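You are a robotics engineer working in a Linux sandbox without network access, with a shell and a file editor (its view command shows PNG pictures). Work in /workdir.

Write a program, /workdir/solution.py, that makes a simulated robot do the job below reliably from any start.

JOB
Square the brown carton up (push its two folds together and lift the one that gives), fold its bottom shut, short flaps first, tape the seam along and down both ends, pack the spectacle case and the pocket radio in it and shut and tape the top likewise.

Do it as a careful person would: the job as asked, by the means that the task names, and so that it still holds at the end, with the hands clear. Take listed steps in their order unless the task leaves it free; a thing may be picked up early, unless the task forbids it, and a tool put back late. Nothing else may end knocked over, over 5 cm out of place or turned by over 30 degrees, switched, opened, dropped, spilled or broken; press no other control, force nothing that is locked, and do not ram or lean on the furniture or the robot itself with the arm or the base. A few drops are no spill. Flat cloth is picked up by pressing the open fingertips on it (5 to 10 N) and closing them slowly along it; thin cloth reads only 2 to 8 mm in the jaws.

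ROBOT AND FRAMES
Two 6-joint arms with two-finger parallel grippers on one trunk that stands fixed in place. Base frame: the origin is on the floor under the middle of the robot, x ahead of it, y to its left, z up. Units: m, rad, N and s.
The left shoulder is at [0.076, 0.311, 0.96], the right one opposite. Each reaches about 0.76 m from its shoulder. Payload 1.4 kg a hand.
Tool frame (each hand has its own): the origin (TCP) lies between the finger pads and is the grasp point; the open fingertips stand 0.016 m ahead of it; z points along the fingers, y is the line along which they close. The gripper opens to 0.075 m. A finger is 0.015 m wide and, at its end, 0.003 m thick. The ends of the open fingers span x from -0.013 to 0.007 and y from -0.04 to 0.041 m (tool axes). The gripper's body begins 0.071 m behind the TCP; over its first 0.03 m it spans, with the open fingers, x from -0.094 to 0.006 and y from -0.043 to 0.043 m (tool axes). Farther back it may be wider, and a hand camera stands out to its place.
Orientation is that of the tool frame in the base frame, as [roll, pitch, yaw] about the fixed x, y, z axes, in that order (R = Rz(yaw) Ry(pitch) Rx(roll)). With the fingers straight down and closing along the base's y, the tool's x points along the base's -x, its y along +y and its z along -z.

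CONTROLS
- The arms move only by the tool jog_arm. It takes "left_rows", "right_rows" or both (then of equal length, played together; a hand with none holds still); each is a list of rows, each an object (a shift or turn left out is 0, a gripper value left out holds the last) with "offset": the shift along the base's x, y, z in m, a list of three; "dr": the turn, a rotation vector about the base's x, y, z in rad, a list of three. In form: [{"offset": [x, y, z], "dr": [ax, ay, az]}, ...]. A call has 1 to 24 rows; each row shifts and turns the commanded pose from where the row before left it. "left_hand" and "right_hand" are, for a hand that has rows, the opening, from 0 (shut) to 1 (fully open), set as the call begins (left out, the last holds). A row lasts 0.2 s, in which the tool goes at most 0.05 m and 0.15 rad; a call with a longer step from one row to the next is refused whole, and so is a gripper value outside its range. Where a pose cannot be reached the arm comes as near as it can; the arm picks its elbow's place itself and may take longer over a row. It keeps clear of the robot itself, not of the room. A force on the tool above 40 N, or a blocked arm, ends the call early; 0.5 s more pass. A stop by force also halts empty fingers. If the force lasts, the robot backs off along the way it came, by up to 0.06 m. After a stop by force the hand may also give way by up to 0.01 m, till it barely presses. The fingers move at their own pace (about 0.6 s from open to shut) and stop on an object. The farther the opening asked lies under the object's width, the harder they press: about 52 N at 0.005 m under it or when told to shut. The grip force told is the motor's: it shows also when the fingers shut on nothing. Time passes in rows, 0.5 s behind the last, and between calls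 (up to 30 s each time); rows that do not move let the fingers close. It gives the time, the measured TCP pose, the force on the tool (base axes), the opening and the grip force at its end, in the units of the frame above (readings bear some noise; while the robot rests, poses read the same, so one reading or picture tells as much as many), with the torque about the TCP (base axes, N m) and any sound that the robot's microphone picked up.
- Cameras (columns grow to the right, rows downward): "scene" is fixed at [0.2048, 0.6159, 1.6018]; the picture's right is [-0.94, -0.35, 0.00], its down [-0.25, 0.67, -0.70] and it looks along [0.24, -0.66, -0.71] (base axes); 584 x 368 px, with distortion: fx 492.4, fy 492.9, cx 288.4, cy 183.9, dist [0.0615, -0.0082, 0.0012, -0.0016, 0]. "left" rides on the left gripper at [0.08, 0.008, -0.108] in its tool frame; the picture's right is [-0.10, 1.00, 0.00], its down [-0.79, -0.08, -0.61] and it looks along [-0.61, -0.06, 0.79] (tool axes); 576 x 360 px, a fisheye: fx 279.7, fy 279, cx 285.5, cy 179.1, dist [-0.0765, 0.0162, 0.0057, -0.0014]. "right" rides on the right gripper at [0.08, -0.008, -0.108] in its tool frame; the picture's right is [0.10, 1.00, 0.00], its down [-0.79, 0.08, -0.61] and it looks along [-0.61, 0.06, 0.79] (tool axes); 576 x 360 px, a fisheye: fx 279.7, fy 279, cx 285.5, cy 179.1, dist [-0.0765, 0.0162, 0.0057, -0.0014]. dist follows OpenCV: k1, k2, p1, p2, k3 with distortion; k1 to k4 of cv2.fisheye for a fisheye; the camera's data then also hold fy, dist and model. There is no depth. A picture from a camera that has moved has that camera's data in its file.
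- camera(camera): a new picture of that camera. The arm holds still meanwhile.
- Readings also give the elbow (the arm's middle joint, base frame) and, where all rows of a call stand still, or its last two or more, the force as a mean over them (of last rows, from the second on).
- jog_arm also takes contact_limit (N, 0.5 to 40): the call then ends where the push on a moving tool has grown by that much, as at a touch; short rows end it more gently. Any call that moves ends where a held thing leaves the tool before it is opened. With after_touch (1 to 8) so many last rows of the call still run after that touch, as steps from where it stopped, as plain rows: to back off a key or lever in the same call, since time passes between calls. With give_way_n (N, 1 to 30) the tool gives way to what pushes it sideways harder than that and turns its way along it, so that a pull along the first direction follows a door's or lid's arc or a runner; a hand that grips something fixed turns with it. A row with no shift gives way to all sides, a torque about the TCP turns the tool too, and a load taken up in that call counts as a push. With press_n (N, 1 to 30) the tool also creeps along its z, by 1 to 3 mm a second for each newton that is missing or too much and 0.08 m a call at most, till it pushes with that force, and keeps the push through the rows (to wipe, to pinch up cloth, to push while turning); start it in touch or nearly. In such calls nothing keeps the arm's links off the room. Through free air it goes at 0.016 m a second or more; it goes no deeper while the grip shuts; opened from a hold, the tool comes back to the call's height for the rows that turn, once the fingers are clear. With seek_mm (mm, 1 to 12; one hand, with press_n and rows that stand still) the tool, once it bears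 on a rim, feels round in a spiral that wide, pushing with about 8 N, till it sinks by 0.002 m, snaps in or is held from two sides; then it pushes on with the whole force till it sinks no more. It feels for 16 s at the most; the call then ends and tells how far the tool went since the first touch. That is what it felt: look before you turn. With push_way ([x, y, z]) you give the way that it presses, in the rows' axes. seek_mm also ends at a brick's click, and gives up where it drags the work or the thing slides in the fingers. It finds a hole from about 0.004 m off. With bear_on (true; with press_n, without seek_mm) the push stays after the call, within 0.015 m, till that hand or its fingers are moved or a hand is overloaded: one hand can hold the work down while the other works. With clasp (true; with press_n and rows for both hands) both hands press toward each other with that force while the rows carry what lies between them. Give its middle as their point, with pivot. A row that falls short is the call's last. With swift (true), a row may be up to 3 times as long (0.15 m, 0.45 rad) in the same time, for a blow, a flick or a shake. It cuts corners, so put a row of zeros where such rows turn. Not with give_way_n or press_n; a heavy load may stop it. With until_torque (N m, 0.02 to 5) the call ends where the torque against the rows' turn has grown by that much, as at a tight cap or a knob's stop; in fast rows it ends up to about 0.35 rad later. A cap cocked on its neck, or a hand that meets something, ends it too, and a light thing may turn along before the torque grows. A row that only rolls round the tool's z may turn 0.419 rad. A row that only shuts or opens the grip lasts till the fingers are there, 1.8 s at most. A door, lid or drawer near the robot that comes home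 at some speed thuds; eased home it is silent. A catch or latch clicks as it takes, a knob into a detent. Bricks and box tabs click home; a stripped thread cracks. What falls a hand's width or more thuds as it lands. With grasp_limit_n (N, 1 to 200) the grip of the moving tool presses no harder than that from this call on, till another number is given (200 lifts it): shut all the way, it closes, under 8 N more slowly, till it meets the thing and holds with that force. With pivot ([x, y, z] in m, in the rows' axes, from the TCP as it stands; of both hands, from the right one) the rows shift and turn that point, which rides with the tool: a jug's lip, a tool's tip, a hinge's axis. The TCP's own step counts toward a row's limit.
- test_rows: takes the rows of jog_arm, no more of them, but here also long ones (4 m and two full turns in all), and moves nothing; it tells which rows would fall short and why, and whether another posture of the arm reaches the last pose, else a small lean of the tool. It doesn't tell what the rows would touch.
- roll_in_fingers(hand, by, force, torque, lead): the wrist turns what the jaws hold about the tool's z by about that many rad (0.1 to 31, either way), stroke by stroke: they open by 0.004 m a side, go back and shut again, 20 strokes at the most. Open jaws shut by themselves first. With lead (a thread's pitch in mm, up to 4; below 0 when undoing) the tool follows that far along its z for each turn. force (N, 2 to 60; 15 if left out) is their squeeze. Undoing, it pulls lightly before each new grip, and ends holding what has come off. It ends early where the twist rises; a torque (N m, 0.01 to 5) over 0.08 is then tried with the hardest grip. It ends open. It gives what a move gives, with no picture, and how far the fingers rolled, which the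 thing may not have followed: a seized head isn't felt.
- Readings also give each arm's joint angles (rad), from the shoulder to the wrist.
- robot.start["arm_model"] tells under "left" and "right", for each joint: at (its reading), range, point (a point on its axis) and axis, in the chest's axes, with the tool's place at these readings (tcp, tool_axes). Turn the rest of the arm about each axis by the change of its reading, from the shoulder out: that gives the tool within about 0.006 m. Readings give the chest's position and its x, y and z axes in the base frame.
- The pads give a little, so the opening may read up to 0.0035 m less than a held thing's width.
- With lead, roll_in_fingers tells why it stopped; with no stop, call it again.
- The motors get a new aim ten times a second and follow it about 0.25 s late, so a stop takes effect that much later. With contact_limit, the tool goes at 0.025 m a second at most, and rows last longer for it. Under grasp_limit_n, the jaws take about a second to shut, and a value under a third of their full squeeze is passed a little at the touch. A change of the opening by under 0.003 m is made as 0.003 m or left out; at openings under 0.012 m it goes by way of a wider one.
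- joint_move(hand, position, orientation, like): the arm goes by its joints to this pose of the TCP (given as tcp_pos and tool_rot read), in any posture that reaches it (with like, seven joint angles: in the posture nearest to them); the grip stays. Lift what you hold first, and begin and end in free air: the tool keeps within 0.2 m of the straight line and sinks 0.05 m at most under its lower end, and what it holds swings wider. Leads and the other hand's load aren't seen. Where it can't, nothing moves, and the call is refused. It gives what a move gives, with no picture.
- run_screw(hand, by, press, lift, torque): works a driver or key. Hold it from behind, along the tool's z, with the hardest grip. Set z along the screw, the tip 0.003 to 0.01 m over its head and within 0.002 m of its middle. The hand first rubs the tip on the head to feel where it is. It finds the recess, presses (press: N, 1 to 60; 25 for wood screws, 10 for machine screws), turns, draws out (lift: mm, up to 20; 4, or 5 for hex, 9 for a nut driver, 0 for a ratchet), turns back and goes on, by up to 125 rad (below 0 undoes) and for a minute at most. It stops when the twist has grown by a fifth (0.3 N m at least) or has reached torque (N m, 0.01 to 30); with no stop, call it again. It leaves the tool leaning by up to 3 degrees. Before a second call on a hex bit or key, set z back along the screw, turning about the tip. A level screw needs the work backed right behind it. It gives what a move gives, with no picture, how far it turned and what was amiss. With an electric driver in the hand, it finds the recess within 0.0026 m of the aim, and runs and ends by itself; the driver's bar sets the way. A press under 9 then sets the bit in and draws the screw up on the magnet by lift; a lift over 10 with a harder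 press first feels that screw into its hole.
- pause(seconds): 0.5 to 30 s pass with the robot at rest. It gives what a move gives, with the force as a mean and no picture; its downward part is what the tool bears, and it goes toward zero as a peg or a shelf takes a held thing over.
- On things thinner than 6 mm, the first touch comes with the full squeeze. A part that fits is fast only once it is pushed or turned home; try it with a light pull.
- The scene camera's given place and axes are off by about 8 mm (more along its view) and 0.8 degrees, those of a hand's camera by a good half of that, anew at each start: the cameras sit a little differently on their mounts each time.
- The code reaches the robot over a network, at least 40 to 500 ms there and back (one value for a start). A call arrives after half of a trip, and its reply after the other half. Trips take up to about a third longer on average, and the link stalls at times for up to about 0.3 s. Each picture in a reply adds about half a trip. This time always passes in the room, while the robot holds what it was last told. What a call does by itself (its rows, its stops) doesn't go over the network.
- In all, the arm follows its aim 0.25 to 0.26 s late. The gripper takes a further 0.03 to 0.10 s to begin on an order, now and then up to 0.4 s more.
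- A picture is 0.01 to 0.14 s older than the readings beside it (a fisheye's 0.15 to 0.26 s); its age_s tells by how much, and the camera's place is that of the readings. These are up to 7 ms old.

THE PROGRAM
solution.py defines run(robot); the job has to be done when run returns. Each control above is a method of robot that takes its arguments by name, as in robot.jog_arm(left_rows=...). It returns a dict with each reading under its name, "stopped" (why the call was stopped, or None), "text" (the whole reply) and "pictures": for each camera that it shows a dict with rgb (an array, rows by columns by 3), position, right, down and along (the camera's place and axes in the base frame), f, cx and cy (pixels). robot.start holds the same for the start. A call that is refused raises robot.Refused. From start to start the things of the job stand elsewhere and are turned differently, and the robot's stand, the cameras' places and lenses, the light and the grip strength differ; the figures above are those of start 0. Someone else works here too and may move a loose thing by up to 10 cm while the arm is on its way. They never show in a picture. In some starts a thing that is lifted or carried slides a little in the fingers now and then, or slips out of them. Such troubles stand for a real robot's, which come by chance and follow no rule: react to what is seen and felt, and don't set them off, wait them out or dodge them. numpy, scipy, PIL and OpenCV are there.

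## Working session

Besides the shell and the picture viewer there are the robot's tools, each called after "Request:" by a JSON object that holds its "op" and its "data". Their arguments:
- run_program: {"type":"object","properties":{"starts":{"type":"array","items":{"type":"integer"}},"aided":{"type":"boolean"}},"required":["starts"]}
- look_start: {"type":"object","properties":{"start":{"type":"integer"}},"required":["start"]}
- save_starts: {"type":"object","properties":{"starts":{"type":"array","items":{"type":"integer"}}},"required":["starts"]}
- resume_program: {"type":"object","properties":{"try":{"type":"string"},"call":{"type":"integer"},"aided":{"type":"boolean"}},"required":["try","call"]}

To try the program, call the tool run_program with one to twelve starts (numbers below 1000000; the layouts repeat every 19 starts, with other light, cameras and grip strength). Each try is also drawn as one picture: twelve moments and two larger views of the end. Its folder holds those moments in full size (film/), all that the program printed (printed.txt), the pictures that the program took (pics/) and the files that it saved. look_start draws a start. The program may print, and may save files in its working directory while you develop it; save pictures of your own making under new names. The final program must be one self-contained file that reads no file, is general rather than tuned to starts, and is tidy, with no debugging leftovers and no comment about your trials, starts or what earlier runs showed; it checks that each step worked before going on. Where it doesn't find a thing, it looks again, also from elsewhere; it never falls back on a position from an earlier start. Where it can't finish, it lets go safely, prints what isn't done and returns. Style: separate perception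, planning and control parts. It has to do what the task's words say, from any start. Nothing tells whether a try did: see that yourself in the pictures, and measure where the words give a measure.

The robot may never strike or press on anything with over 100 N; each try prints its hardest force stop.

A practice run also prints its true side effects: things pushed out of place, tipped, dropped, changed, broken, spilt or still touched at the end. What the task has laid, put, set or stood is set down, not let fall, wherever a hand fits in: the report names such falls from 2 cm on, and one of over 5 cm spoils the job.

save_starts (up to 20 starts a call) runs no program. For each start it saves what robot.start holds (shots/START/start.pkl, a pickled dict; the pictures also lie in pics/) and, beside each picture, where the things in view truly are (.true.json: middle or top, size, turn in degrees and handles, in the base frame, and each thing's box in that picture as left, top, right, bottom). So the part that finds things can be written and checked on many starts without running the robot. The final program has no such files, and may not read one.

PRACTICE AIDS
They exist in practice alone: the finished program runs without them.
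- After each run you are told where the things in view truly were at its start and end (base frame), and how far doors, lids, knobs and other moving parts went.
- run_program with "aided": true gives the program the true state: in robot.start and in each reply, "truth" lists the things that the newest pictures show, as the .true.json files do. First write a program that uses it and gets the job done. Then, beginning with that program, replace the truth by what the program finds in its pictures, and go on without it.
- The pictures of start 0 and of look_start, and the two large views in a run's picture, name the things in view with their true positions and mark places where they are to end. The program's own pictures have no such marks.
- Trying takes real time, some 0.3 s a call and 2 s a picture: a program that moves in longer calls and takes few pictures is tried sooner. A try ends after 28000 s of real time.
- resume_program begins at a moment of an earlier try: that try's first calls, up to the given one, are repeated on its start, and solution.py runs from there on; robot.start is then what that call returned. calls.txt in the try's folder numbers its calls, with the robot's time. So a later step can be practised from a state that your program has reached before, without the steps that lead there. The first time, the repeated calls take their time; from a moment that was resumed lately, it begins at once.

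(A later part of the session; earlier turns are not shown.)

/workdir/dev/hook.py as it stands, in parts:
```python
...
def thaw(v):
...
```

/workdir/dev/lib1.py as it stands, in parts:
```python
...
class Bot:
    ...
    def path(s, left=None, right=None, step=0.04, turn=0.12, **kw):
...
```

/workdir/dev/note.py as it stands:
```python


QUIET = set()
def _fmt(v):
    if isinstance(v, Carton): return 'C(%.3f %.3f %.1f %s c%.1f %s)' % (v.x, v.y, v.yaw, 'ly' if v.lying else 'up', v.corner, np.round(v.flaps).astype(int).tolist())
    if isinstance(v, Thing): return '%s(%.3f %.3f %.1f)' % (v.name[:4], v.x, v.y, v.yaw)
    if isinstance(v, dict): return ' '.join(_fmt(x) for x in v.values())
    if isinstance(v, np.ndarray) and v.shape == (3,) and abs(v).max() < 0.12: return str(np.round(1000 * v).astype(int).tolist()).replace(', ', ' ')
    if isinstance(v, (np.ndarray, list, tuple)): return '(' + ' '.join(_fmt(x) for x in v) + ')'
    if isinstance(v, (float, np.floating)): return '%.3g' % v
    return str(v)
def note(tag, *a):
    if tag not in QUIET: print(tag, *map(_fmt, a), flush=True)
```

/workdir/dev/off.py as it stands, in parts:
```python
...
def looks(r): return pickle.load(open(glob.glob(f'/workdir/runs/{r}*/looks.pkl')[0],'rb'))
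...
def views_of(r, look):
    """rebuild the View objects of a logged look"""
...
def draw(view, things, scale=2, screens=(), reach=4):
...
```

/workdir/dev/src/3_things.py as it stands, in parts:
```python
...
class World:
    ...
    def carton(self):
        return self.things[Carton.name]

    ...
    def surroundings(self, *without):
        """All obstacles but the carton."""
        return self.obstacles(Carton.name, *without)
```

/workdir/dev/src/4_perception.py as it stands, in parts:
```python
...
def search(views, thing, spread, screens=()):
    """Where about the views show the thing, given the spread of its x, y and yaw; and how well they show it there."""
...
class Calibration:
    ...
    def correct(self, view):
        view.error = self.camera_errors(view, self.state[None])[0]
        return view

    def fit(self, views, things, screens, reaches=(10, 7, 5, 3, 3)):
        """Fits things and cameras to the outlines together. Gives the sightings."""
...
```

Request:
{"op": "run_program", "data": {"starts": [44,46,49,50,51,52,55,56], "aided": true}}

```text
start 44: the program ran to its end; ended at 1107 s after 680 calls; force stops 0; side effects: none; picture: runs/100_start44/film.png
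truly, at the start (base frame, m): brown carton middle [0.465, -0.201, 0.737], turned -82.0 degrees; spectacle case middle [0.49, 0.11, 0.757], turned 99.0 degrees; brown carton inside top [0.425, -0.206, 0.813], turned -82.0 degrees; pocket radio middle [0.48, 0.191, 0.77], turned -175.0 degrees; red tape gun middle [0.5, -0.648, 0.764], turned 5.0 degrees; brown carton back bottom flap middle [0.401, -0.361, 0.746], turned to 0.0 degrees (shut 90.0, open 0.0); brown carton back wall middle [0.484, -0.35, 0.746], turned to 178.0 degrees (shut 90.0, open 0.0); lost property tray middle [0.485, 0.15, 0.742], turned 97.0 degrees; brown carton back top flap middle [0.567, -0.339, 0.746], turned to 0.0 degrees (shut 90.0, open 0.0); brown carton front bottom flap middle [0.382, -0.212, 0.737], turned to 0.0 degrees (shut 90.0, open 0.0)
truly, at the end (base frame, m): brown carton middle [0.541, -0.024, 0.782], turned -37.0 degrees; red tape gun middle [0.506, -0.649, 0.764], turned 5.0 degrees; lost property tray middle [0.484, 0.155, 0.742], turned 98.0 degrees
truly, parts that move: brown carton back bottom flap turns from 90 (shut) to 0 (open) degrees: 0 at the start, -9.4 to 90.3 on the way, 90 at the end; brown carton back wall turns from 90 (shut) to 0 (open) degrees: 178 at the start, 45 to 178 on the way, 89.7 at the end; brown carton back top flap turns from 90 (shut) to 0 (open) degrees: 0 at the start, -1 to 90.3 on the way, 90.3 at the end; brown carton front bottom flap turns from 90 (shut) to 0 (open) degrees: 0 at the start, -2.4 to 90.5 on the way, 90 at the end; brown carton left bottom flap turns from 90 (shut) to 0 (open) degrees: 0 at the start, 0 to 160.6 on the way, 89.7 at the end; brown carton left wall turns from 90 (shut) to 0 (open) degrees: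 2 at the start, 2 to 135 on the way, 90.3 at the end; brown carton left top flap turns from 90 (shut) to 0 (open) degrees: 0 at the start, 0 to 164.2 on the way, 99.5 at the end; brown carton front top flap turns from 90 (shut) to 0 (open) degrees: 0 at the start, -7.5 to 90.3 on the way, 90.3 at the end
#0 finding the    #6 survey True cart ERR 6 -4 z0.742 y-0.4 t0 c=2 tape ERR 9 -8 z0.764 y0.7 t0  pock ERR 7 3 z0.770 y-0.6 t0  spec ERR 7 -0 z0.757 y-0.5 t0  tray ERR 7 2 z0.742 y1.5 t0 
#6 making room #6 squaring the #63 standing it  #87 folding the  #201 laying the t #227 taping the b load 0.727 [-1 -3 1] (1.56 -1.22 0.576)
taped TTTTTTTTTTT
#308 turning the  #353 standing it  #378 packing the  #414 packing the  #445 folding the  #575 taping the t load 0.682 [-4 -4 -2] (0.934 -1.09 0.804)
taped TTTTTTTTTTT
#653 putting the  #678 putting the  #678 taking the h The carton is packed and taped.
end #680 t=1107 cpu=79

start 46: the program ran to its end; ended at 140 s after 96 calls; force stops 3, the hardest at 40 N; side effects: none; picture: runs/100_start46/film.png
truly, at the start (base frame, m): brown carton middle [0.479, 0.015, 0.737], turned -93.0 degrees; spectacle case middle [0.58, 0.296, 0.757], turned -105.0 degrees; brown carton inside top [0.44, 0.017, 0.813], turned -93.0 degrees; pocket radio middle [0.556, 0.218, 0.77], turned -19.0 degrees; brown carton back bottom flap middle [0.389, -0.131, 0.746], turned to 0.0 degrees (shut 90.0, open 0.0); brown carton front bottom flap middle [0.396, 0.019, 0.737], turned to 0.0 degrees (shut 90.0, open 0.0); brown carton left bottom flap middle [0.401, 0.054, 0.743], turned to 0.0 degrees (shut 90.0, open 0.0); brown carton back wall middle [0.473, -0.135, 0.746], turned to 178.0 degrees (shut 90.0, open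 0.0); brown carton left wall middle [0.481, 0.05, 0.743], turned to 2.0 degrees (shut 90.0, open 0.0); brown carton back top flap middle [0.556, -0.138, 0.746], turned to 0.0 degrees (shut 90.0, open 0.0); brown carton front top flap middle [0.563, 0.011, 0.737], turned to 0.0 degrees (shut 90.0, open 0.0); brown carton left top flap middle [0.561, 0.047, 0.743], turned to 0.0 degrees (shut 90.0, open 0.0)
truly, at the end (base frame, m): brown carton middle [0.52, -0.107, 0.737], turned -102.0 degrees; spectacle case middle [0.58, 0.296, 0.757], turned -105.0 degrees; brown carton inside top [0.482, -0.098, 0.813], turned -102.0 degrees; pocket radio middle [0.556, 0.218, 0.77], turned -19.0 degrees; brown carton left wall middle [0.528, -0.072, 0.75], turned to 7.0 degrees (shut 90.0, open 0.0); red tape gun middle [0.519, -0.489, 0.764], turned -15.0 degrees; brown carton right wall middle [0.481, -0.287, 0.746], turned to 7.0 degrees (shut 90.0, open 0.0); brown carton left bottom flap middle [0.45, -0.055, 0.75], turned to 0.0 degrees (shut 90.0, open 0.0); brown carton left top flap middle [0.606, -0.089, 0.75], turned to 0.0 degrees (shut 90.0, open 0.0); brown carton right top flap middle [0.559, -0.304, 0.746], turned to -0.0 degrees (shut 90.0, open 0.0); brown carton right bottom flap middle [0.403, -0.27, 0.746], turned to -0.0 degrees (shut 90.0, open 0.0); brown carton back wall middle [0.489, -0.252, 0.759], turned to 173.0 degrees (shut 90.0, open 0.0); brown carton front bottom flap middle [0.438, -0.089, 0.737], turned to 0.1 degrees (shut 90.0, open 0.0); brown carton front top flap middle [0.602, -0.125, 0.737], turned to 0.0 degrees (shut 90.0, open 0.0); brown carton back top flap middle [0.57, -0.27, 0.759], turned to 0.0 degrees (shut 90.0, open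 0.0); brown carton back bottom flap middle [0.407, -0.234, 0.759], turned to 0.0 degrees (shut 90.0, open 0.0)
truly, parts that move: brown carton back bottom flap turns from 90 (shut) to 0 (open) degrees: 0 at the start, 0 to 0 on the way, 0 at the end; brown carton front bottom flap turns from 90 (shut) to 0 (open) degrees: 0 at the start, 0 to 0.1 on the way, 0.1 at the end; brown carton left bottom flap turns from 90 (shut) to 0 (open) degrees: 0 at the start, 0 to 0 on the way, 0 at the end; brown carton back wall turns from 90 (shut) to 0 (open) degrees: 178 at the start, 141.1 to 178 on the way, 173 at the end; brown carton left wall turns from 90 (shut) to 0 (open) degrees: 2 at the start, 2 to 38.9 on the way, 7 at the end; brown carton back top flap turns from 90 (shut) to 0 (open) degrees: 0 at the start, 0 to 0 on the way, 0 at the end; brown carton front top flap turns from 90 (shut) to 0 (open) degrees: 0 at the start, 0 to 0 on the way, 0 at the end; brown carton left top flap turns from 90 (shut) to 0 (open) degrees: 0 at the start, 0 to 0 on the way, 0 at the end
#0 finding the    #6 survey True cart ERR c=2 tape ERR 2 6 z0.764 y0.9 t0  pock ERR -2 9 z0.770 y2.2 t0  spec ERR -4 8 z0.757 y0.2 t0  tray ERR -3 7 z0.742 y2.2 t0 
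#6 making room #6 squaring the   #58 STOP stopped in row 4 (right hand): the force on the tool passed its limit at 40 N (the readings are from after the stop); the commanded pose is now the me []
#58 TROUBLE ['square_up', 'erect']
Trouble: stopped in row 4 (right hand): the force on the tool passed its limit at 40 N (the readings are from after the stop); the commanded pose is now the measured one.
  #77 STOP stopped in row 5 (right hand): the force on the tool passed its limit at 40 N (the readings are from after the stop); the commanded pose is now the me []
#77 TROUBLE ['square_up', 'erect']
Trouble: stopped in row 5 (right hand): the force on the tool passed its limit at 40 N (the readings are from after the stop); the commanded pose is now the measured one.
  #96 STOP stopped in row 3 (right hand): the force on the tool passed its limit at 40 N (the readings are from after the stop); the commanded pose is now the me []
#96 TROUBLE ['square_up', 'erect']
end #96 t=140 cpu=20

start 49: the program ran to its end; ended at 1314 s after 680 calls; force stops 0; side effects: none; picture: runs/100_start49/film.png
truly, at the start (base frame, m): brown carton middle [0.494, -0.051, 0.737], turned -87.0 degrees; spectacle case middle [0.577, 0.24, 0.757], turned 114.0 degrees; brown carton inside top [0.455, -0.053, 0.813], turned -87.0 degrees; pocket radio middle [0.546, 0.316, 0.77], turned -160.0 degrees; brown carton back bottom flap middle [0.418, -0.205, 0.746], turned to 0.0 degrees (shut 90.0, open 0.0); red tape gun middle [0.56, -0.484, 0.764], turned 4.0 degrees; brown carton back wall middle [0.502, -0.201, 0.746], turned to 178.0 degrees (shut 90.0, open 0.0); lost property tray middle [0.562, 0.277, 0.742], turned 112.0 degrees; brown carton back top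 flap middle [0.586, -0.197, 0.746], turned to 0.0 degrees (shut 90.0, open 0.0)
truly, at the end (base frame, m): brown carton middle [0.538, -0.02, 0.782], turned -38.0 degrees; red tape gun middle [0.561, -0.484, 0.764], turned 4.0 degrees; brown carton back wall middle [0.444, -0.142, 0.782], turned to 89.8 degrees (shut 90.0, open 0.0); brown carton back top flap middle [0.467, -0.111, 0.828], turned to 90.2 degrees (shut 90.0, open 0.0); lost property tray middle [0.563, 0.276, 0.742], turned 112.0 degrees; brown carton left top flap middle [0.432, -0.036, 0.818], turned to 99.2 degrees (shut 90.0, open 0.0)
truly, parts that move: brown carton back bottom flap turns from 90 (shut) to 0 (open) degrees: 0 at the start, -9.4 to 90.3 on the way, 90 at the end; brown carton back wall turns from 90 (shut) to 0 (open) degrees: 178 at the start, 45 to 178 on the way, 89.8 at the end; brown carton back top flap turns from 90 (shut) to 0 (open) degrees: 0 at the start, -1.6 to 90.3 on the way, 90.2 at the end; brown carton left bottom flap turns from 90 (shut) to 0 (open) degrees: 0 at the start, 0 to 158.1 on the way, 89.7 at the end; brown carton front bottom flap turns from 90 (shut) to 0 (open) degrees: 0 at the start, -2.8 to 90.5 on the way, 90 at the end; brown carton left wall turns from 90 (shut) to 0 (open) degrees: 2 at the start, 2 to 135 on the way, 90.2 at the end; brown carton left top flap turns from 90 (shut) to 0 (open) degrees: 0 at the start, 0 to 164 on the way, 99.2 at the end; brown carton front top flap turns from 90 (shut) to 0 (open) degrees: 0 at the start, -7.6 to 90.2 on the way, 90.2 at the end
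#0 finding the    #6 survey True cart ERR 7 -5 z0.742 y-0.4 t0 c=2 tape ERR 5 -7 z0.764 y-0.1 t0  pock ERR 11 1 z0.770 y-1.6 t0  spec ERR 10 1 z0.757 y-1.3 t0  tray ERR 13 1 z0.742 y-0.9 t0 
#6 making room #6 squaring the #65 standing it  #89 folding the  #203 laying the t #228 taping the b load 0.654 [-9 1 2] (0.751 -1.85 -0.363)
taped TTTTTTTTTTT
#308 turning the  #355 standing it  #380 packing the  #413 packing the  #445 folding the  #574 taping the t load 0.734 [-5 -2 4] (0.67 -1.33 0.709)
taped TTTTTTTTTTT
#651 putting the  #678 putting the  #678 taking the h The carton is packed and taped.
end #680 t=1313 cpu=79

start 50: the program ran to its end; ended at 1250 s after 749 calls; force stops 0; side effects: none; picture: runs/100_start50/film.png
truly, at the start (base frame, m): brown carton middle [0.532, -0.202, 0.737], turned -92.0 degrees; spectacle case middle [0.5, 0.057, 0.757], turned 117.0 degrees; brown carton inside top [0.492, -0.2, 0.813], turned -92.0 degrees; pocket radio middle [0.465, 0.131, 0.77], turned -157.0 degrees; brown carton left bottom flap middle [0.454, -0.163, 0.743], turned to 0.0 degrees (shut 90.0, open 0.0); brown carton front bottom flap middle [0.448, -0.198, 0.737], turned to 0.0 degrees (shut 90.0, open 0.0); brown carton back bottom flap middle [0.442, -0.348, 0.746], turned to 0.0 degrees (shut 90.0, open 0.0); brown carton left wall middle [0.533, -0.167, 0.743], turned to 2.0 degrees (shut 90.0, open 0.0); brown carton back wall middle [0.526, -0.351, 0.746], turned to 178.0 degrees (shut 90.0, open 0.0); brown carton left top flap middle [0.613, -0.17, 0.743], turned to 0.0 degrees (shut 90.0, open 0.0); brown carton front top flap middle [0.616, -0.205, 0.737], turned to 0.0 degrees (shut 90.0, open 0.0); brown carton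 back top flap middle [0.61, -0.355, 0.746], turned to 0.0 degrees (shut 90.0, open 0.0); lost property tray middle [0.483, 0.093, 0.742], turned 115.0 degrees
truly, at the end (base frame, m): brown carton middle [0.593, -0.086, 0.782], turned -64.0 degrees; brown carton back top flap middle [0.489, -0.135, 0.828], turned to 90.2 degrees (shut 90.0, open 0.0); brown carton back wall middle [0.455, -0.152, 0.782], turned to 89.8 degrees (shut 90.0, open 0.0); brown carton left top flap middle [0.492, -0.052, 0.819], turned to 97.6 degrees (shut 90.0, open 0.0); brown carton right top flap middle [0.556, -0.185, 0.824], turned to 90.0 degrees (shut 90.0, open 0.0); brown carton front top flap middle [0.559, -0.102, 0.828], turned to 90.3 degrees (shut 90.0, open 0.0); brown carton left wall middle [0.475, -0.018, 0.782], turned to 90.2 degrees (shut 90.0, open 0.0); brown carton right wall middle [0.573, -0.219, 0.782], turned to 90.2 degrees (shut 90.0, open 0.0); lost property tray middle [0.492, 0.09, 0.742], turned 118.0 degrees
truly, parts that move: brown carton left bottom flap turns from 90 (shut) to 0 (open) degrees: 0 at the start, 0 to 161.5 on the way, 89.7 at the end; brown carton front bottom flap turns from 90 (shut) to 0 (open) degrees: 0 at the start, -0.4 to 90.5 on the way, 90 at the end; brown carton back bottom flap turns from 90 (shut) to 0 (open) degrees: 0 at the start, -8.8 to 90.4 on the way, 90 at the end; brown carton left wall turns from 90 (shut) to 0 (open) degrees: 2 at the start, 2 to 135 on the way, 90.2 at the end; brown carton back wall turns from 90 (shut) to 0 (open) degrees: 178 at the start, 45 to 178 on the way, 89.8 at the end; brown carton left top flap turns from 90 (shut) to 0 (open) degrees: 0 at the start, 0 to 161.3 on the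 way, 97.6 at the end; brown carton front top flap turns from 90 (shut) to 0 (open) degrees: 0 at the start, -8.6 to 90.3 on the way, 90.3 at the end; brown carton back top flap turns from 90 (shut) to 0 (open) degrees: 0 at the start, -1.2 to 90.3 on the way, 90.2 at the end
#0 finding the    #6 survey True cart ERR 2 -2 z0.742 y-0.2 t0 c=2 tape ERR 4 -4 z0.764 y1.3 t0  pock ERR 2 1 z0.770 y0.2 t0  spec ERR 1 0 z0.757 y-0.2 t0  tray ERR 1 2 z0.742 y1.8 t0 
#6 making room #34 squaring the #93 standing it  #117 folding the  #231 laying the t #257 taping the b load 0.869 [-4 -1 1] (0.615 0.0386 -0.0731)
taped TTTTTTTTTTT
#338 turning the  #383 standing it  #409 packing the  #441 packing the  #472 folding the  #599 taping the t load 0.843 [-12 -3 1] (1.11 0.268 0.466)
taped TTTTTTTTTTT
taped TTTTTTTTTTT
#681 putting the  #707 putting the  #747 taking the h The carton is packed and taped.
end #749 t=1250 cpu=81

start 51: the program ran to its end; ended at 1296 s after 765 calls; force stops 0; side effects: none; picture: runs/100_start51/film.png
truly, at the start (base frame, m): brown carton middle [0.472, -0.227, 0.737], turned -106.0 degrees; spectacle case middle [0.483, 0.152, 0.757], turned -154.0 degrees; brown carton inside top [0.434, -0.216, 0.813], turned -106.0 degrees; pocket radio middle [0.408, 0.119, 0.77], turned -68.0 degrees; brown carton front bottom flap middle [0.391, -0.204, 0.737], turned to 0.0 degrees (shut 90.0, open 0.0); brown carton left bottom flap middle [0.405, -0.171, 0.743], turned to 0.0 degrees (shut 90.0, open 0.0); brown carton back bottom flap middle [0.35, -0.348, 0.746], turned to 0.0 degrees (shut 90.0, open 0.0); brown carton left wall middle [0.482, -0.193, 0.743], turned to 2.0 degrees (shut 90.0, open 0.0); brown carton right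 bottom flap middle [0.344, -0.382, 0.739], turned to -0.0 degrees (shut 90.0, open 0.0); brown carton back wall middle [0.43, -0.371, 0.746], turned to 178.0 degrees (shut 90.0, open 0.0); brown carton left top flap middle [0.558, -0.215, 0.743], turned to 0.0 degrees (shut 90.0, open 0.0); brown carton front top flap middle [0.552, -0.25, 0.737], turned to 0.0 degrees (shut 90.0, open 0.0); brown carton back top flap middle [0.511, -0.394, 0.746], turned to 0.0 degrees (shut 90.0, open 0.0); lost property tray middle [0.446, 0.136, 0.742], turned -156.0 degrees
truly, at the end (base frame, m): brown carton middle [0.573, -0.064, 0.782], turned -67.0 degrees; brown carton back top flap middle [0.466, -0.109, 0.828], turned to 90.2 degrees (shut 90.0, open 0.0); brown carton back wall middle [0.431, -0.124, 0.782], turned to 89.7 degrees (shut 90.0, open 0.0); brown carton right top flap middle [0.531, -0.161, 0.824], turned to 89.9 degrees (shut 90.0, open 0.0); brown carton left top flap middle [0.472, -0.026, 0.819], turned to 98.5 degrees (shut 90.0, open 0.0); brown carton right wall middle [0.546, -0.197, 0.782], turned to 90.3 degrees (shut 90.0, open 0.0); brown carton front top flap middle [0.538, -0.079, 0.828], turned to 90.1 degrees (shut 90.0, open 0.0); brown carton left wall middle [0.458, 0.009, 0.782], turned to 90.3 degrees (shut 90.0, open 0.0); brown carton left bottom flap middle [0.472, -0.026, 0.74], turned to 89.7 degrees (shut 90.0, open 0.0); lost property tray middle [0.451, 0.147, 0.742], turned -155.0 degrees
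truly, parts that move: brown carton front bottom flap turns from 90 (shut) to 0 (open) degrees: 0 at the start, -2.5 to 90.5 on the way, 90 at the end; brown carton left bottom flap turns from 90 (shut) to 0 (open) degrees: 0 at the start, 0 to 158.9 on the way, 89.7 at the end; brown carton back bottom flap turns from 90 (shut) to 0 (open) degrees: 0 at the start, -9.6 to 90.5 on the way, 90 at the end; brown carton left wall turns from 90 (shut) to 0 (open) degrees: 2 at the start, 2 to 135 on the way, 90.3 at the end; brown carton right bottom flap turns from 90 (shut) to 0 (open) degrees: -0 at the start, -0.1 to 158.5 on the way, 89.7 at the end; brown carton back wall turns from 90 (shut) to 0 (open) degrees: 178 at the start, 45 to 178 on the way, 89.7 at the end; brown carton left top flap turns from 90 (shut) to 0 (open) degrees: 0 at the start, 0 to 162.5 on the way, 98.5 at the end; brown carton front top flap turns from 90 (shut) to 0 (open) degrees: 0 at the start, -8.5 to 90.2 on the way, 90.1 at the end
#0 finding the    #6 survey True cart ERR 1 -6 z0.742 y-0.9 t0 c=2 tape ERR -4 -5 z0.764 y0.1 t0  pock ERR 7 -2 z0.770 y0.5 t0  spec ERR 8 -3 z0.757 y-1.0 t0  tray ERR 8 4 z0.742 y-0.1 t0 
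#6 making room #32 squaring the #91 standing it  #115 folding the    #207 STOP None ["left row 14 (row 14: the arm would meet the robot's body; short by 0.016 m and 0.035 rad)"]
#208 TROUBLE ['fold_bottom', 'fold_long_flaps', 'fold', 'approach', 'go', 'travel']
Trouble: a pose was out of reach.
#240 laying the t #266 taping the b load 0.716 [-3 0 -1] (4.03 -1.21 -1.64)
taped TTTTTTTTTTT
#347 turning the  #392 standing it  #417 packing the  #449 packing the  #480 folding the  #611 taping the t load 0.773 [-7 -3 -2] (5.47 -1.97 -0.98)
taped TTTTTTTTTTT
taped TTTTTTTTTTT
#698 putting the  #724 putting the  #763 taking the h The carton is packed and taped.
end #765 t=1296 cpu=86

start 52: the program ran to its end; ended at 1177 s after 718 calls; force stops 0; side effects: none; picture: runs/100_start52/film.png
truly, at the start (base frame, m): brown carton middle [0.472, -0.085, 0.737], turned -77.0 degrees; spectacle case middle [0.486, 0.201, 0.757], turned -89.0 degrees; brown carton inside top [0.433, -0.094, 0.813], turned -77.0 degrees; pocket radio middle [0.484, 0.119, 0.77], turned -3.0 degrees; brown carton front bottom flap middle [0.39, -0.104, 0.737], turned to 0.0 degrees (shut 90.0, open 0.0); brown carton left bottom flap middle [0.386, -0.069, 0.743], turned to 0.0 degrees (shut 90.0, open 0.0); brown carton back bottom flap middle [0.423, -0.25, 0.746], turned to 0.0 degrees (shut 90.0, open 0.0); brown carton left wall middle [0.464, -0.051, 0.743], turned to 2.0 degrees (shut 90.0, open 0.0); brown carton back wall middle [0.505, -0.232, 0.746], turned to 178.0 degrees (shut 90.0, open 0.0); brown carton left top flap middle [0.542, -0.034, 0.743], turned to 0.0 degrees (shut 90.0, open 0.0); brown carton front top flap middle [0.554, -0.067, 0.737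], turned to 0.0 degrees (shut 90.0, open 0.0); brown carton back top flap middle [0.587, -0.213, 0.746], turned to 0.0 degrees (shut 90.0, open 0.0); lost property tray middle [0.485, 0.161, 0.742], turned -91.0 degrees
truly, at the end (base frame, m): brown carton middle [0.542, -0.021, 0.782], turned -38.0 degrees; brown carton back top flap middle [0.475, -0.115, 0.828], turned to 90.3 degrees (shut 90.0, open 0.0); brown carton left top flap middle [0.44, -0.036, 0.818], turned to 98.7 degrees (shut 90.0, open 0.0); brown carton back wall middle [0.452, -0.145, 0.782], turned to 92.6 degrees (shut 90.0, open 0.0); brown carton left wall middle [0.409, -0.014, 0.782], turned to 87.4 degrees (shut 90.0, open 0.0); brown carton front top flap middle [0.518, -0.051, 0.828], turned to 90.3 degrees (shut 90.0, open 0.0); brown carton right top flap middle [0.554, -0.13, 0.824], turned to 90.0 degrees (shut 90.0, open 0.0); lost property tray middle [0.482, 0.163, 0.742], turned -91.0 degrees
truly, parts that move: brown carton front bottom flap turns from 90 (shut) to 0 (open) degrees: 0 at the start, -2.9 to 90.4 on the way, 90 at the end; brown carton left bottom flap turns from 90 (shut) to 0 (open) degrees: 0 at the start, 0 to 160 on the way, 89.7 at the end; brown carton back bottom flap turns from 90 (shut) to 0 (open) degrees: 0 at the start, -9.4 to 90.4 on the way, 90 at the end; brown carton left wall turns from 90 (shut) to 0 (open) degrees: 2 at the start, 2 to 135 on the way, 87.4 at the end; brown carton back wall turns from 90 (shut) to 0 (open) degrees: 178 at the start, 45 to 178 on the way, 92.6 at the end; brown carton left top flap turns from 90 (shut) to 0 (open) degrees: 0 at the start, 0 to 163.1 on the way, 98.7 at the end; brown carton front top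 flap turns from 90 (shut) to 0 (open) degrees: 0 at the start, -7.3 to 90.3 on the way, 90.3 at the end; brown carton back top flap turns from 90 (shut) to 0 (open) degrees: 0 at the start, -1.1 to 90.3 on the way, 90.3 at the end
#0 finding the    #6 survey True cart ERR 2 -1 z0.742 y-0.5 t0 c=2 tape ERR 1 -1 z0.764 y0.8 t0  pock ERR 4 1 z0.770 y-1.2 t0  spec ERR 4 2 z0.757 y-0.8 t0  tray ERR -1 8 z0.742 y-0.6 t0 
#6 making room #33 squaring the #73 standing it  #97 folding the  #212 laying the t #239 taping the b load 0.696 [-9 -1 0] (1.32 -0.325 0.426)
taped TTTTTTTTTTT
#322 turning the  #367 standing it  #392 packing the  #430 packing the  #460 folding the  #590 taping the t load 0.638 [-7 0 -1] (0.784 2.63 0.32)
taped TTTTTTTTTTT
#671 putting the  #696 putting the  #716 taking the h The carton is packed and taped.
end #718 t=1176 cpu=77

start 55: the program ran to its end; ended at 1174 s after 747 calls; force stops 0; side effects: none; picture: runs/100_start55/film.png
truly, at the start (base frame, m): brown carton middle [0.473, -0.094, 0.737], turned -69.0 degrees; spectacle case middle [0.558, 0.113, 0.757], turned 104.0 degrees; brown carton inside top [0.436, -0.108, 0.813], turned -69.0 degrees; pocket radio middle [0.54, 0.193, 0.77], turned -169.0 degrees; brown carton left bottom flap middle [0.386, -0.09, 0.743], turned to 0.0 degrees (shut 90.0, open 0.0); brown carton front bottom flap middle [0.395, -0.124, 0.737], turned to 0.0 degrees (shut 90.0, open 0.0); brown carton left wall middle [0.46, -0.061, 0.743], turned to 2.0 degrees (shut 90.0, open 0.0); brown carton back bottom flap middle [0.449, -0.264, 0.746], turned to 0.0 degrees (shut 90.0, open 0.0); brown carton right bottom flap middle [0.465, -0.295, 0.739], turned to -0.0 degrees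 (shut 90.0, open 0.0); brown carton back wall middle [0.527, -0.234, 0.746], turned to 178.0 degrees (shut 90.0, open 0.0); brown carton left top flap middle [0.535, -0.032, 0.743], turned to 0.0 degrees (shut 90.0, open 0.0); brown carton right wall middle [0.54, -0.267, 0.739], turned to 2.0 degrees (shut 90.0, open 0.0); brown carton front top flap middle [0.551, -0.064, 0.737], turned to 0.0 degrees (shut 90.0, open 0.0); brown carton back top flap middle [0.605, -0.203, 0.746], turned to 0.0 degrees (shut 90.0, open 0.0)
truly, at the end (base frame, m): brown carton middle [0.581, -0.052, 0.782], turned -56.0 degrees; brown carton back top flap middle [0.485, -0.116, 0.828], turned to 90.3 degrees (shut 90.0, open 0.0); brown carton back wall middle [0.453, -0.137, 0.782], turned to 89.8 degrees (shut 90.0, open 0.0); brown carton left top flap middle [0.476, -0.033, 0.818], turned to 98.9 degrees (shut 90.0, open 0.0); brown carton left wall middle [0.455, -0.002, 0.782], turned to 90.2 degrees (shut 90.0, open 0.0); brown carton right top flap middle [0.558, -0.155, 0.824], turned to 90.0 degrees (shut 90.0, open 0.0); brown carton front top flap middle [0.549, -0.073, 0.828], turned to 90.3 degrees (shut 90.0, open 0.0); brown carton right wall middle [0.58, -0.187, 0.782], turned to 90.2 degrees (shut 90.0, open 0.0)
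truly, parts that move: brown carton left bottom flap turns from 90 (shut) to 0 (open) degrees: 0 at the start, 0 to 160.6 on the way, 89.7 at the end; brown carton front bottom flap turns from 90 (shut) to 0 (open) degrees: 0 at the start, -2.2 to 90.5 on the way, 90 at the end; brown carton left wall turns from 90 (shut) to 0 (open) degrees: 2 at the start, 2 to 135 on the way, 90.2 at the end; brown carton back bottom flap turns from 90 (shut) to 0 (open) degrees: 0 at the start, -8.9 to 90.5 on the way, 90 at the end; brown carton right bottom flap turns from 90 (shut) to 0 (open) degrees: -0 at the start, -0.1 to 158.3 on the way, 89.7 at the end; brown carton back wall turns from 90 (shut) to 0 (open) degrees: 178 at the start, 45 to 178 on the way, 89.8 at the end; brown carton left top flap turns from 90 (shut) to 0 (open) degrees: 0 at the start, 0 to 163.6 on the way, 98.9 at the end; brown carton right wall turns from 90 (shut) to 0 (open) degrees: 2 at the start, 2 to 135 on the way, 90.2 at the end
#0 finding the    #6 survey True cart ERR -3 -4 z0.741 y-0.5 t0 c=2 tape ERR -5 -4 z0.764 y0.3 t0  pock ERR -1 -1 z0.770 y-0.9 t0  spec ERR -2 -4 z0.757 y-0.9 t0  tray ERR -1 -1 z0.742 y0.1 t0 
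#6 making room #32 squaring the #91 standing it  #115 folding the  #232 laying the t #257 taping the b load 0.876 [-8 0 4] (0.373 -0.325 0.095)
taped TTTTTTTTTTT
#338 turning the  #383 standing it  #409 packing the  #441 packing the  #474 folding the  #604 taping the t load 0.845 [-3 -1 5] (0.916 -0.232 0.266)
taped TTTTTTTTTTT
#682 putting the  #708 putting the  #745 taking the h The carton is packed and taped.
end #747 t=1174 cpu=81

start 56: the program ran to its end; ended at 640 s after 407 calls; force stops 0; side effects: none; picture: runs/100_start56/film.png
truly, at the start (base frame, m): brown carton middle [0.462, -0.156, 0.737], turned -77.0 degrees; spectacle case middle [0.451, 0.243, 0.757], turned -69.0 degrees; brown carton inside top [0.424, -0.165, 0.813], turned -77.0 degrees; pocket radio middle [0.477, 0.166, 0.77], turned 17.0 degrees; brown carton left bottom flap middle [0.377, -0.14, 0.743], turned to 0.0 degrees (shut 90.0, open 0.0); brown carton front bottom flap middle [0.381, -0.175, 0.737], turned to 0.0 degrees (shut 90.0, open 0.0); brown carton left wall middle [0.455, -0.122, 0.743], turned to 2.0 degrees (shut 90.0, open 0.0); brown carton back bottom flap middle [0.413, -0.321, 0.746], turned to 0.0 degrees (shut 90.0, open 0.0); brown carton back wall middle [0.495, -0.303, 0.746], turned to 178.0 degrees (shut 90.0, open 0.0); brown carton left top flap middle [0.533, -0.105, 0.743], turned to 0.0 degrees (shut 90.0, open 0.0); brown carton front top flap middle [0.544, -0.138, 0.737], turned to 0.0 degrees (shut 90.0, open 0.0); brown carton back top flap middle [0.577, -0.284, 0.746], turned to 0.0 degrees (shut 90.0, open 0.0); lost property tray middle [0.464, 0.205, 0.742], turned -71.0 degrees
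truly, at the end (base frame, m): brown carton middle [0.489, -0.071, 0.782], turned -54.0 degrees; spectacle case middle [0.451, 0.243, 0.757], turned -69.0 degrees; pocket radio middle [0.477, 0.166, 0.77], turned 17.0 degrees; brown carton front top flap middle [0.49, -0.071, 0.866], turned to -0.7 degrees (shut 90.0, open 0.0); brown carton left top flap middle [0.364, -0.028, 0.862], turned to 1.2 degrees (shut 90.0, open 0.0); brown carton back top flap middle [0.369, -0.165, 0.866], turned to 0.5 degrees (shut 90.0, open 0.0); brown carton right top flap middle [0.494, -0.209, 0.862], turned to -0.0 degrees (shut 90.0, open 0.0); brown carton left wall middle [0.364, -0.027, 0.782], turned to 87.4 degrees (shut 90.0, open 0.0); brown carton front bottom flap middle [0.458, -0.093, 0.737], turned to 90.3 degrees (shut 90.0, open 0.0); brown carton left bottom flap middle [0.387, -0.057, 0.743], turned to 92.9 degrees (shut 90.0, open 0.0); brown carton back wall middle [0.368, -0.166, 0.782], turned to 92.6 degrees (shut 90.0, open 0.0); brown carton right wall middle [0.494, -0.209, 0.782], turned to 87.4 degrees (shut 90.0, open 0.0); brown carton back bottom flap middle [0.399, -0.143, 0.737], turned to 90.4 degrees (shut 90.0, open 0.0); brown carton right bottom flap middle [0.47, -0.179, 0.743], turned to 93.4 degrees (shut 90.0, open 0.0); lost property tray middle [0.464, 0.205, 0.742], turned -71.0 degrees; red tape gun middle [0.47, -0.579, 0.764], turned 32.0 degrees
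truly, parts that move: brown carton left bottom flap turns from 90 (shut) to 0 (open) degrees: 0 at the start, 0 to 158.1 on the way, 92.9 at the end; brown carton front bottom flap turns from 90 (shut) to 0 (open) degrees: 0 at the start, -2.9 to 90.5 on the way, 90.3 at the end; brown carton left wall turns from 90 (shut) to 0 (open) degrees: 2 at the start, 2 to 135 on the way, 87.4 at the end; brown carton back bottom flap turns from 90 (shut) to 0 (open) degrees: 0 at the start, -8.9 to 90.5 on the way, 90.4 at the end; brown carton back wall turns from 90 (shut) to 0 (open) degrees: 178 at the start, 45 to 178 on the way, 92.6 at the end; brown carton left top flap turns from 90 (shut) to 0 (open) degrees: 0 at the start, 0 to 4.3 on the way, 1.2 at the end; brown carton front top flap turns from 90 (shut) to 0 (open) degrees: 0 at the start, -8.1 to 2.1 on the way, -0.7 at the end; brown carton back top flap turns from 90 (shut) to 0 (open) degrees: 0 at the start, -0.7 to 2.9 on the way, 0.5 at the end
#0 finding the    #6 survey True cart ERR -3 -7 z0.742 y-1.0 t0 c=2 tape ERR -8 -8 z0.764 y0.2 t0  pock ERR 2 -4 z0.770 y-2.5 t0  spec ERR 2 -1 z0.757 y-0.6 t0  tray ERR 6 4 z0.742 y-0.5 t0 
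#6 making room #6 squaring the #63 standing it  #87 folding the  #201 laying the t #227 taping the b load 0.596 [-19 2 1] (0.758 5.43 -0.568)
  #249 look NO 0.53/5.7 0.35/8.6 C(0.436 -0.091 -33.0 up c87.8 [95, 79, 50, 51]) ERR 0 -5 z0.856 y0.0 t90 c=87 b:96/96/52/52 t:1/-0/0/2
taped TTTTTTTTTT.
taped TTTTTTTTTTT
#322 turning the  #367 standing it  #391 TROUBLE ['stand_up']
Trouble: the carton does not stand.
#399 TROUBLE ['stand_up', 'upend', 'approach', 'go', 'travel']
Trouble: the left hand finds no way to [ 0.32 -0.17  0.9 ].
#407 TROUBLE ['stand_up', 'upend', 'approach', 'go', 'travel']
end #407 t=640 cpu=58
```

```bash
cd /workdir; grep -vE '^(attitude|drag|STEP)' runs/100_start46/detail.txt | cut -c1-190 | sed 's/ b:[^ ]* t:[^ ]*//' | head -30; sed -n '46,60p' runs/100_start46/calls.txt | paste -sd' '; echo; awk '/^#367/,0' runs/100_start56/detail.txt | grep -E 'look|TROUBLE|upend' | cut -c1-200
```

```text
#0 t=0 finding the things
survey (0.994 0.885 0.643 0.968) C(0.474 -0.054 -92.2 ly c1.7 [0, 1, 2, 0]) tape(0.444 -0.481 -14.1) pock(0.554 0.227 -16.8) spec(0.576 0.304 -14.8) tray(0.565 0.265 -14.8) leaf(0.739 -0.141
#6 t=7 making room
place folding_place 0.998 (0.42 -0.13 -80.1) -23.9
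place squaring_place 0.657 (0.5 -0.199 -97) -0.342
place tray_place 0.999 (0.565 0.266 -15.2) 1
#6 t=7 squaring the carton up
place folding_place 0.998 (0.42 -0.13 -80.1) -23.9
place squaring_place 0.659 (0.507 -0.193 -96.1) -1.36
  #12 look ok 0.96/5.0 C(0.474 -0.054 -92.1 ly c2.0 [0, 1, 2, 0]) ERR -2 6 z0.742 y0.9 t0 c=2
  #28 look ok 0.97/5.0 C(0.502 -0.200 -99.5 ly c1.9 [0, 1, 2, 0]) ERR -1 4 z0.742 y0.5 t0 c=2
place folding_place 0.998 (0.42 -0.13 -80.1) -23.9
place squaring_place 0.798 (0.506 -0.199 -96.6) 0.305
  #34 look ok 0.96/4.9 C(0.502 -0.197 -99.7 ly c2.1 [0, 1, 2, 0]) ERR -1 7 z0.741 y0.3 t0 c=2
  #47 look ok 0.94/4.9,0.94/4.9,0.94/4.9 C(0.503 -0.172 -101.9 ly c7.1 [0, 1, 2, 0]) ERR -1 7 z0.748 y0.4 t0 c=7
  #53 look ok 0.94/5.0 C(0.503 -0.172 -101.9 ly c6.8 [0, 1, 2, 0]) ERR -1 8 z0.748 y0.4 t0 c=7
  #58 STOP stopped in row 4 (right hand): the force on the tool passed its limit at 40 N (the readings are from after the stop); the commanded pose is now the me []
#58 TROUBLE ['square_up', 'erect']
  #66 look ok 0.56/5.1,0.27/11.0,0.49/5.2,0.94/4.9,0.94/4.9 C(0.503 -0.172 -101.9 ly c6.8 [0, 1, 2, 0]) ERR -2 8 z0.748 y0.4 t0 c=7
  #72 look ok 0.94/5.0 C(0.503 -0.173 -101.9 ly c6.8 [0, 1, 2, 0]) ERR -2 7 z0.748 y0.4 t0 c=7
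  #77 STOP stopped in row 5 (right hand): the force on the tool passed its limit at 40 N (the readings are from after the stop); the commanded pose is now the me []
#77 TROUBLE ['square_up', 'erect']
  #85 look ok 0.59/5.0,0.28/8.2,0.41/5.2,0.93/4.9,0.93/4.9 C(0.503 -0.172 -101.9 ly c6.8 [0, 1, 2, 0]) ERR -2 8 z0.748 y0.4 t0 c=7
  #91 look ok 0.94/5.0 C(0.502 -0.173 -101.9 ly c6.8 [0, 1, 2, 0]) ERR -2 7 z0.748 y0.4 t0 c=7
  #96 STOP stopped in row 3 (right hand): the force on the tool passed its limit at 40 N (the readings are from after the stop); the commanded pose is now the me []
#96 TROUBLE ['square_up', 'erect']
46 77.7 s camera 47 78.0 s camera 48 80.3 s jog_arm 49 84.2 s jog_arm 50 85.4 s pause 51 85.6 s camera 52 85.9 s camera 53 86.2 s camera 54 88.0 s jog_arm 55 89.1 s jog_arm 56 90.2 s jog_arm 57 92.8 s jog_arm 58 94.2 s jog_arm 59 95.9 s pause 60 96.8 s jog_arm

place upending_place 0.6 (0.475 -0.112 -77.1) 0.6
upending 0.897 (34.4 -0.374 18.2)
  #374 look ok 0.95/4.2 C(0.474 -0.110 -76.8 ly c90.0 [1, 0, 1, -1]) ERR -7 -4 z0.813 y0.3 t180 c=87 b:94/95/90/90 t:1/-0/0/0
upend 0 0.0029
upend 0.16 0.0029 [1 1 -7]
upend 0.28 0.0029 [-2 1 5]
upend 0.4 0.0029 [0 1 4]
upend 0.52 0.0029 [0 2 0]
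upend 0.64 0.0029 [0 1 1]
upend 0.76 0.0029 [0 0 -4]
upend 0.88 0.0029 [1 2 2]
upend 1 0.0029 [2 -2 1]
  #391 look ok 0.78/4.6,0.79/4.4,0.79/4.4 C(0.459 -0.106 -53.6 ly c90.0 [1, 1, -1, -1]) ERR 30 12 z0.782 y0.9 t90 c=87 b:93/93/90/90 t:1/-0/-1/0
#391 TROUBLE ['stand_up']
  #398 look ok 0.82/4.4 C(0.457 -0.106 -53.5 ly c90.0 [1, 1, -1, -1]) ERR 28 12 z0.782 y0.9 t90 c=87 b:93/93/90/90 t:1/-0/-1/0
place upending_place 0.539 (0.477 -0.0978 -70.5) 0.477
upending 0.775 (41.3 -0.229 18.6)
#399 TROUBLE ['stand_up', 'upend', 'approach', 'go', 'travel']
  #406 look ok 0.84/4.4 C(0.455 -0.105 -53.2 ly c90.0 [2, 1, -2, -1]) ERR 26 13 z0.782 y1.2 t90 c=87 b:93/93/90/90 t:1/-0/-1/0
place upending_place 0.537 (0.477 -0.0966 -70.5) 0.478
upending 0.768 (41.6 0.376 18.1)
#407 TROUBLE ['stand_up', 'upend', 'approach', 'go', 'travel']
```

```bash
cd /workdir; cat > /tmp/h1.py <<'E'
exec(open('dev/off.py').read())
import re
cs=[];up=[];tip=[]
for d in sorted(glob.glob('runs/0[7-9]*')+glob.glob('runs/1*')):
    if not os.path.exists(d+'/looks.pkl') or not os.path.exists(d+'/detail.txt'): continue
    try: L=pickle.load(open(d+'/looks.pkl','rb'))
    except Exception: continue
    txt=open(d+'/detail.txt').read()
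    for l in L:
        m=re.search(r'#%d look (\w+) (\S+).* c([\d.]+) \['%l['call'],txt)
        if not m: continue
        sc=' '.join(x.split('/')[0][1:] for x in m.group(2).split(','))
        if 'square_up' in l['by'][:2] and 3<float(m.group(3))<40: cs.append(float(m.group(3)))
        if l['by'][1]=='stand_up': up.append(('S' if thaw(l['world']).carton.shut else 'o',sc))
        if l['by'][1]=='turn_over': tip.append(sc)
print(sorted(cs)); print('open',*[s for k,s in up if k=='o'],sep='|'); print('shut',*[s for k,s in up if k=='S'],sep='|'); print('tip',*tip,sep='|')
r='100_start56'; rows=[]
for l in looks(r):
    if l['call']==391:
        V,cal=views_of(r,l); W=thaw(l['world'])
        for g in (W.carton,W.otherwise['carton'][1]):
            V=[cal.correct(v) for v in V]; s=cal.fit(V,[g],W.surroundings(),(20,14,9,6,4,3))[0]; print(s.agreement,_fmt(s.thing))
            rows.append(np.hstack([cv2.resize(draw(v,[s.thing],1,W.surroundings(),3),(576,360)) for v in V]))
cv2.imwrite('/tmp/v.png',np.vstack(rows))
E
python /tmp/h1.py
```

```text
[3.6, 7.1, 8.4, 8.5, 8.7, 8.8, 9.0, 9.3, 9.4, 9.6, 9.6, 9.7, 9.7, 9.7, 9.8, 9.8, 9.8, 9.8, 9.9, 10.0, 10.0, 10.1, 10.1, 10.1, 10.1, 10.2, 10.2, 10.3, 10.3, 10.3, 10.3, 10.3, 10.4, 10.4, 10.5, 10.5, 10.5, 10.6, 10.7, 10.7, 10.8, 10.8, 10.9, 10.9, 11.0, 11.0, 11.0, 11.1, 11.1, 11.2, 11.3, 11.3, 11.5, 11.5, 11.6, 11.6, 11.6, 11.7, 11.9, 12.0, 12.2, 12.2, 12.2, 12.4, 12.4, 12.5, 12.5, 13.6, 13.8]
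open|.94 .34 .23|.94 .28 .43|.89 .16 .22|.95 .36 .36|.91 .22 .21|.83 .24 .34|.90 .15 .34|.94 .36 .40|.93 .34 .24|.92 .23 .36|.87 .17 .24|.90 .23 .16|.94 .28 .30|.91 .22 .15|.92 .33 .30|.91 .31 .35|.93 .29 .30|.92 .23 .15|.91 .30 .16|.93 .30 .37|.90 .09 .16|.88 .21 .26|.91 .29 .18|.94 .35 .41|.87 .20 .36|.88 .43 .22|.89 .35 .31|.86 .17 .31|.85 .30 .33|.91 .31 .26|.94 .28 .38|.90 .26 .22|.90 .07 .42|.92 .23 .34|.94 .25 .25|.90 .27 .25|.90 .10 .22|.89 .26 .21|.89 .23 .36|.95 .34 .28|.94 .37 .38|.93 .40 .39|.92 .42 .43|.95 .30 .35|.94 .32 .32|.96 .43 .42|.86 .38 .26|.92 .10 .31|.84 .29 .30|.94 .22 .35|.95 .29 .20|.95 .23 .41|.96 .29 .44|.92 .27 .52|.78 .19 .32|.89 .35 .36|.89 .29 .41|.87 .39 .43|.94 .32 .34|.96 .29 .14|.89 .16 .29|.92 .37 .38|.82 .24 .15
shut|.91 .63 .63|.85 .75 .75|.87 .22 .79|.93 .75 .70|.89 .86 .85|.87 .75 .73|.88 .75 .75|.86 .72 .73|.85 .71 .72|.85 .73 .72|.91 .75 .74|.95 .84 .82|.93 .81 .81|.86 .72 .72|.91 .76 .73|.95 .82 .83|.92 .80 .84|.92 .80 .79|.83 .75 .75|.92 .78 .78|.93 .87 .88|.91 .76 .75|.87 .74 .73|.97 .76 .77|.85 .76 .76|.94 .80 .79|.88 .74 .74|.86 .72 .72|.89 .84 .84|.91 .76 .76|.87 .72 .73|.96 .78 .78|.88 .70 .71|.83 .67 .67|.87 .84 .83|.93 .87 .85|.92 .77 .77|.92 .77 .76|.87 .64 .66|.90 .78 .76|.92 .82 .81|.78 .79 .79
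tip|.83 .66|.89 .63|.83 .46|.88 .72|.85 .63|.81 .55|.87 .64|.83 .75|.71 .35|.81 .56|.88 .69|.84 .71|.77 .53|.79 .65|.81 .62|.84 .66|.70 .92|.82 .57|.80 .62|.89 .68|.89 .69|.65 .58|.83 .70|.82 .72|.88 .78|.77 .64|.89 .60|.76 .55|.88 .59|.87 .66|.81 .55|.81 .42|.88 .82|.85 .63|.83 .51|.84 .70|.91 .73|.79 .66|.84 .67|.88 .57|.88 .58|.85 .67|.92 .72
0.780327868852459 C(0.424 -0.123 -54.0 up c90.0 [0, 1, 0, 10])
0.7909090909090909 C(0.459 -0.106 -53.6 ly c90.0 [1, 1, -1, -1])
```

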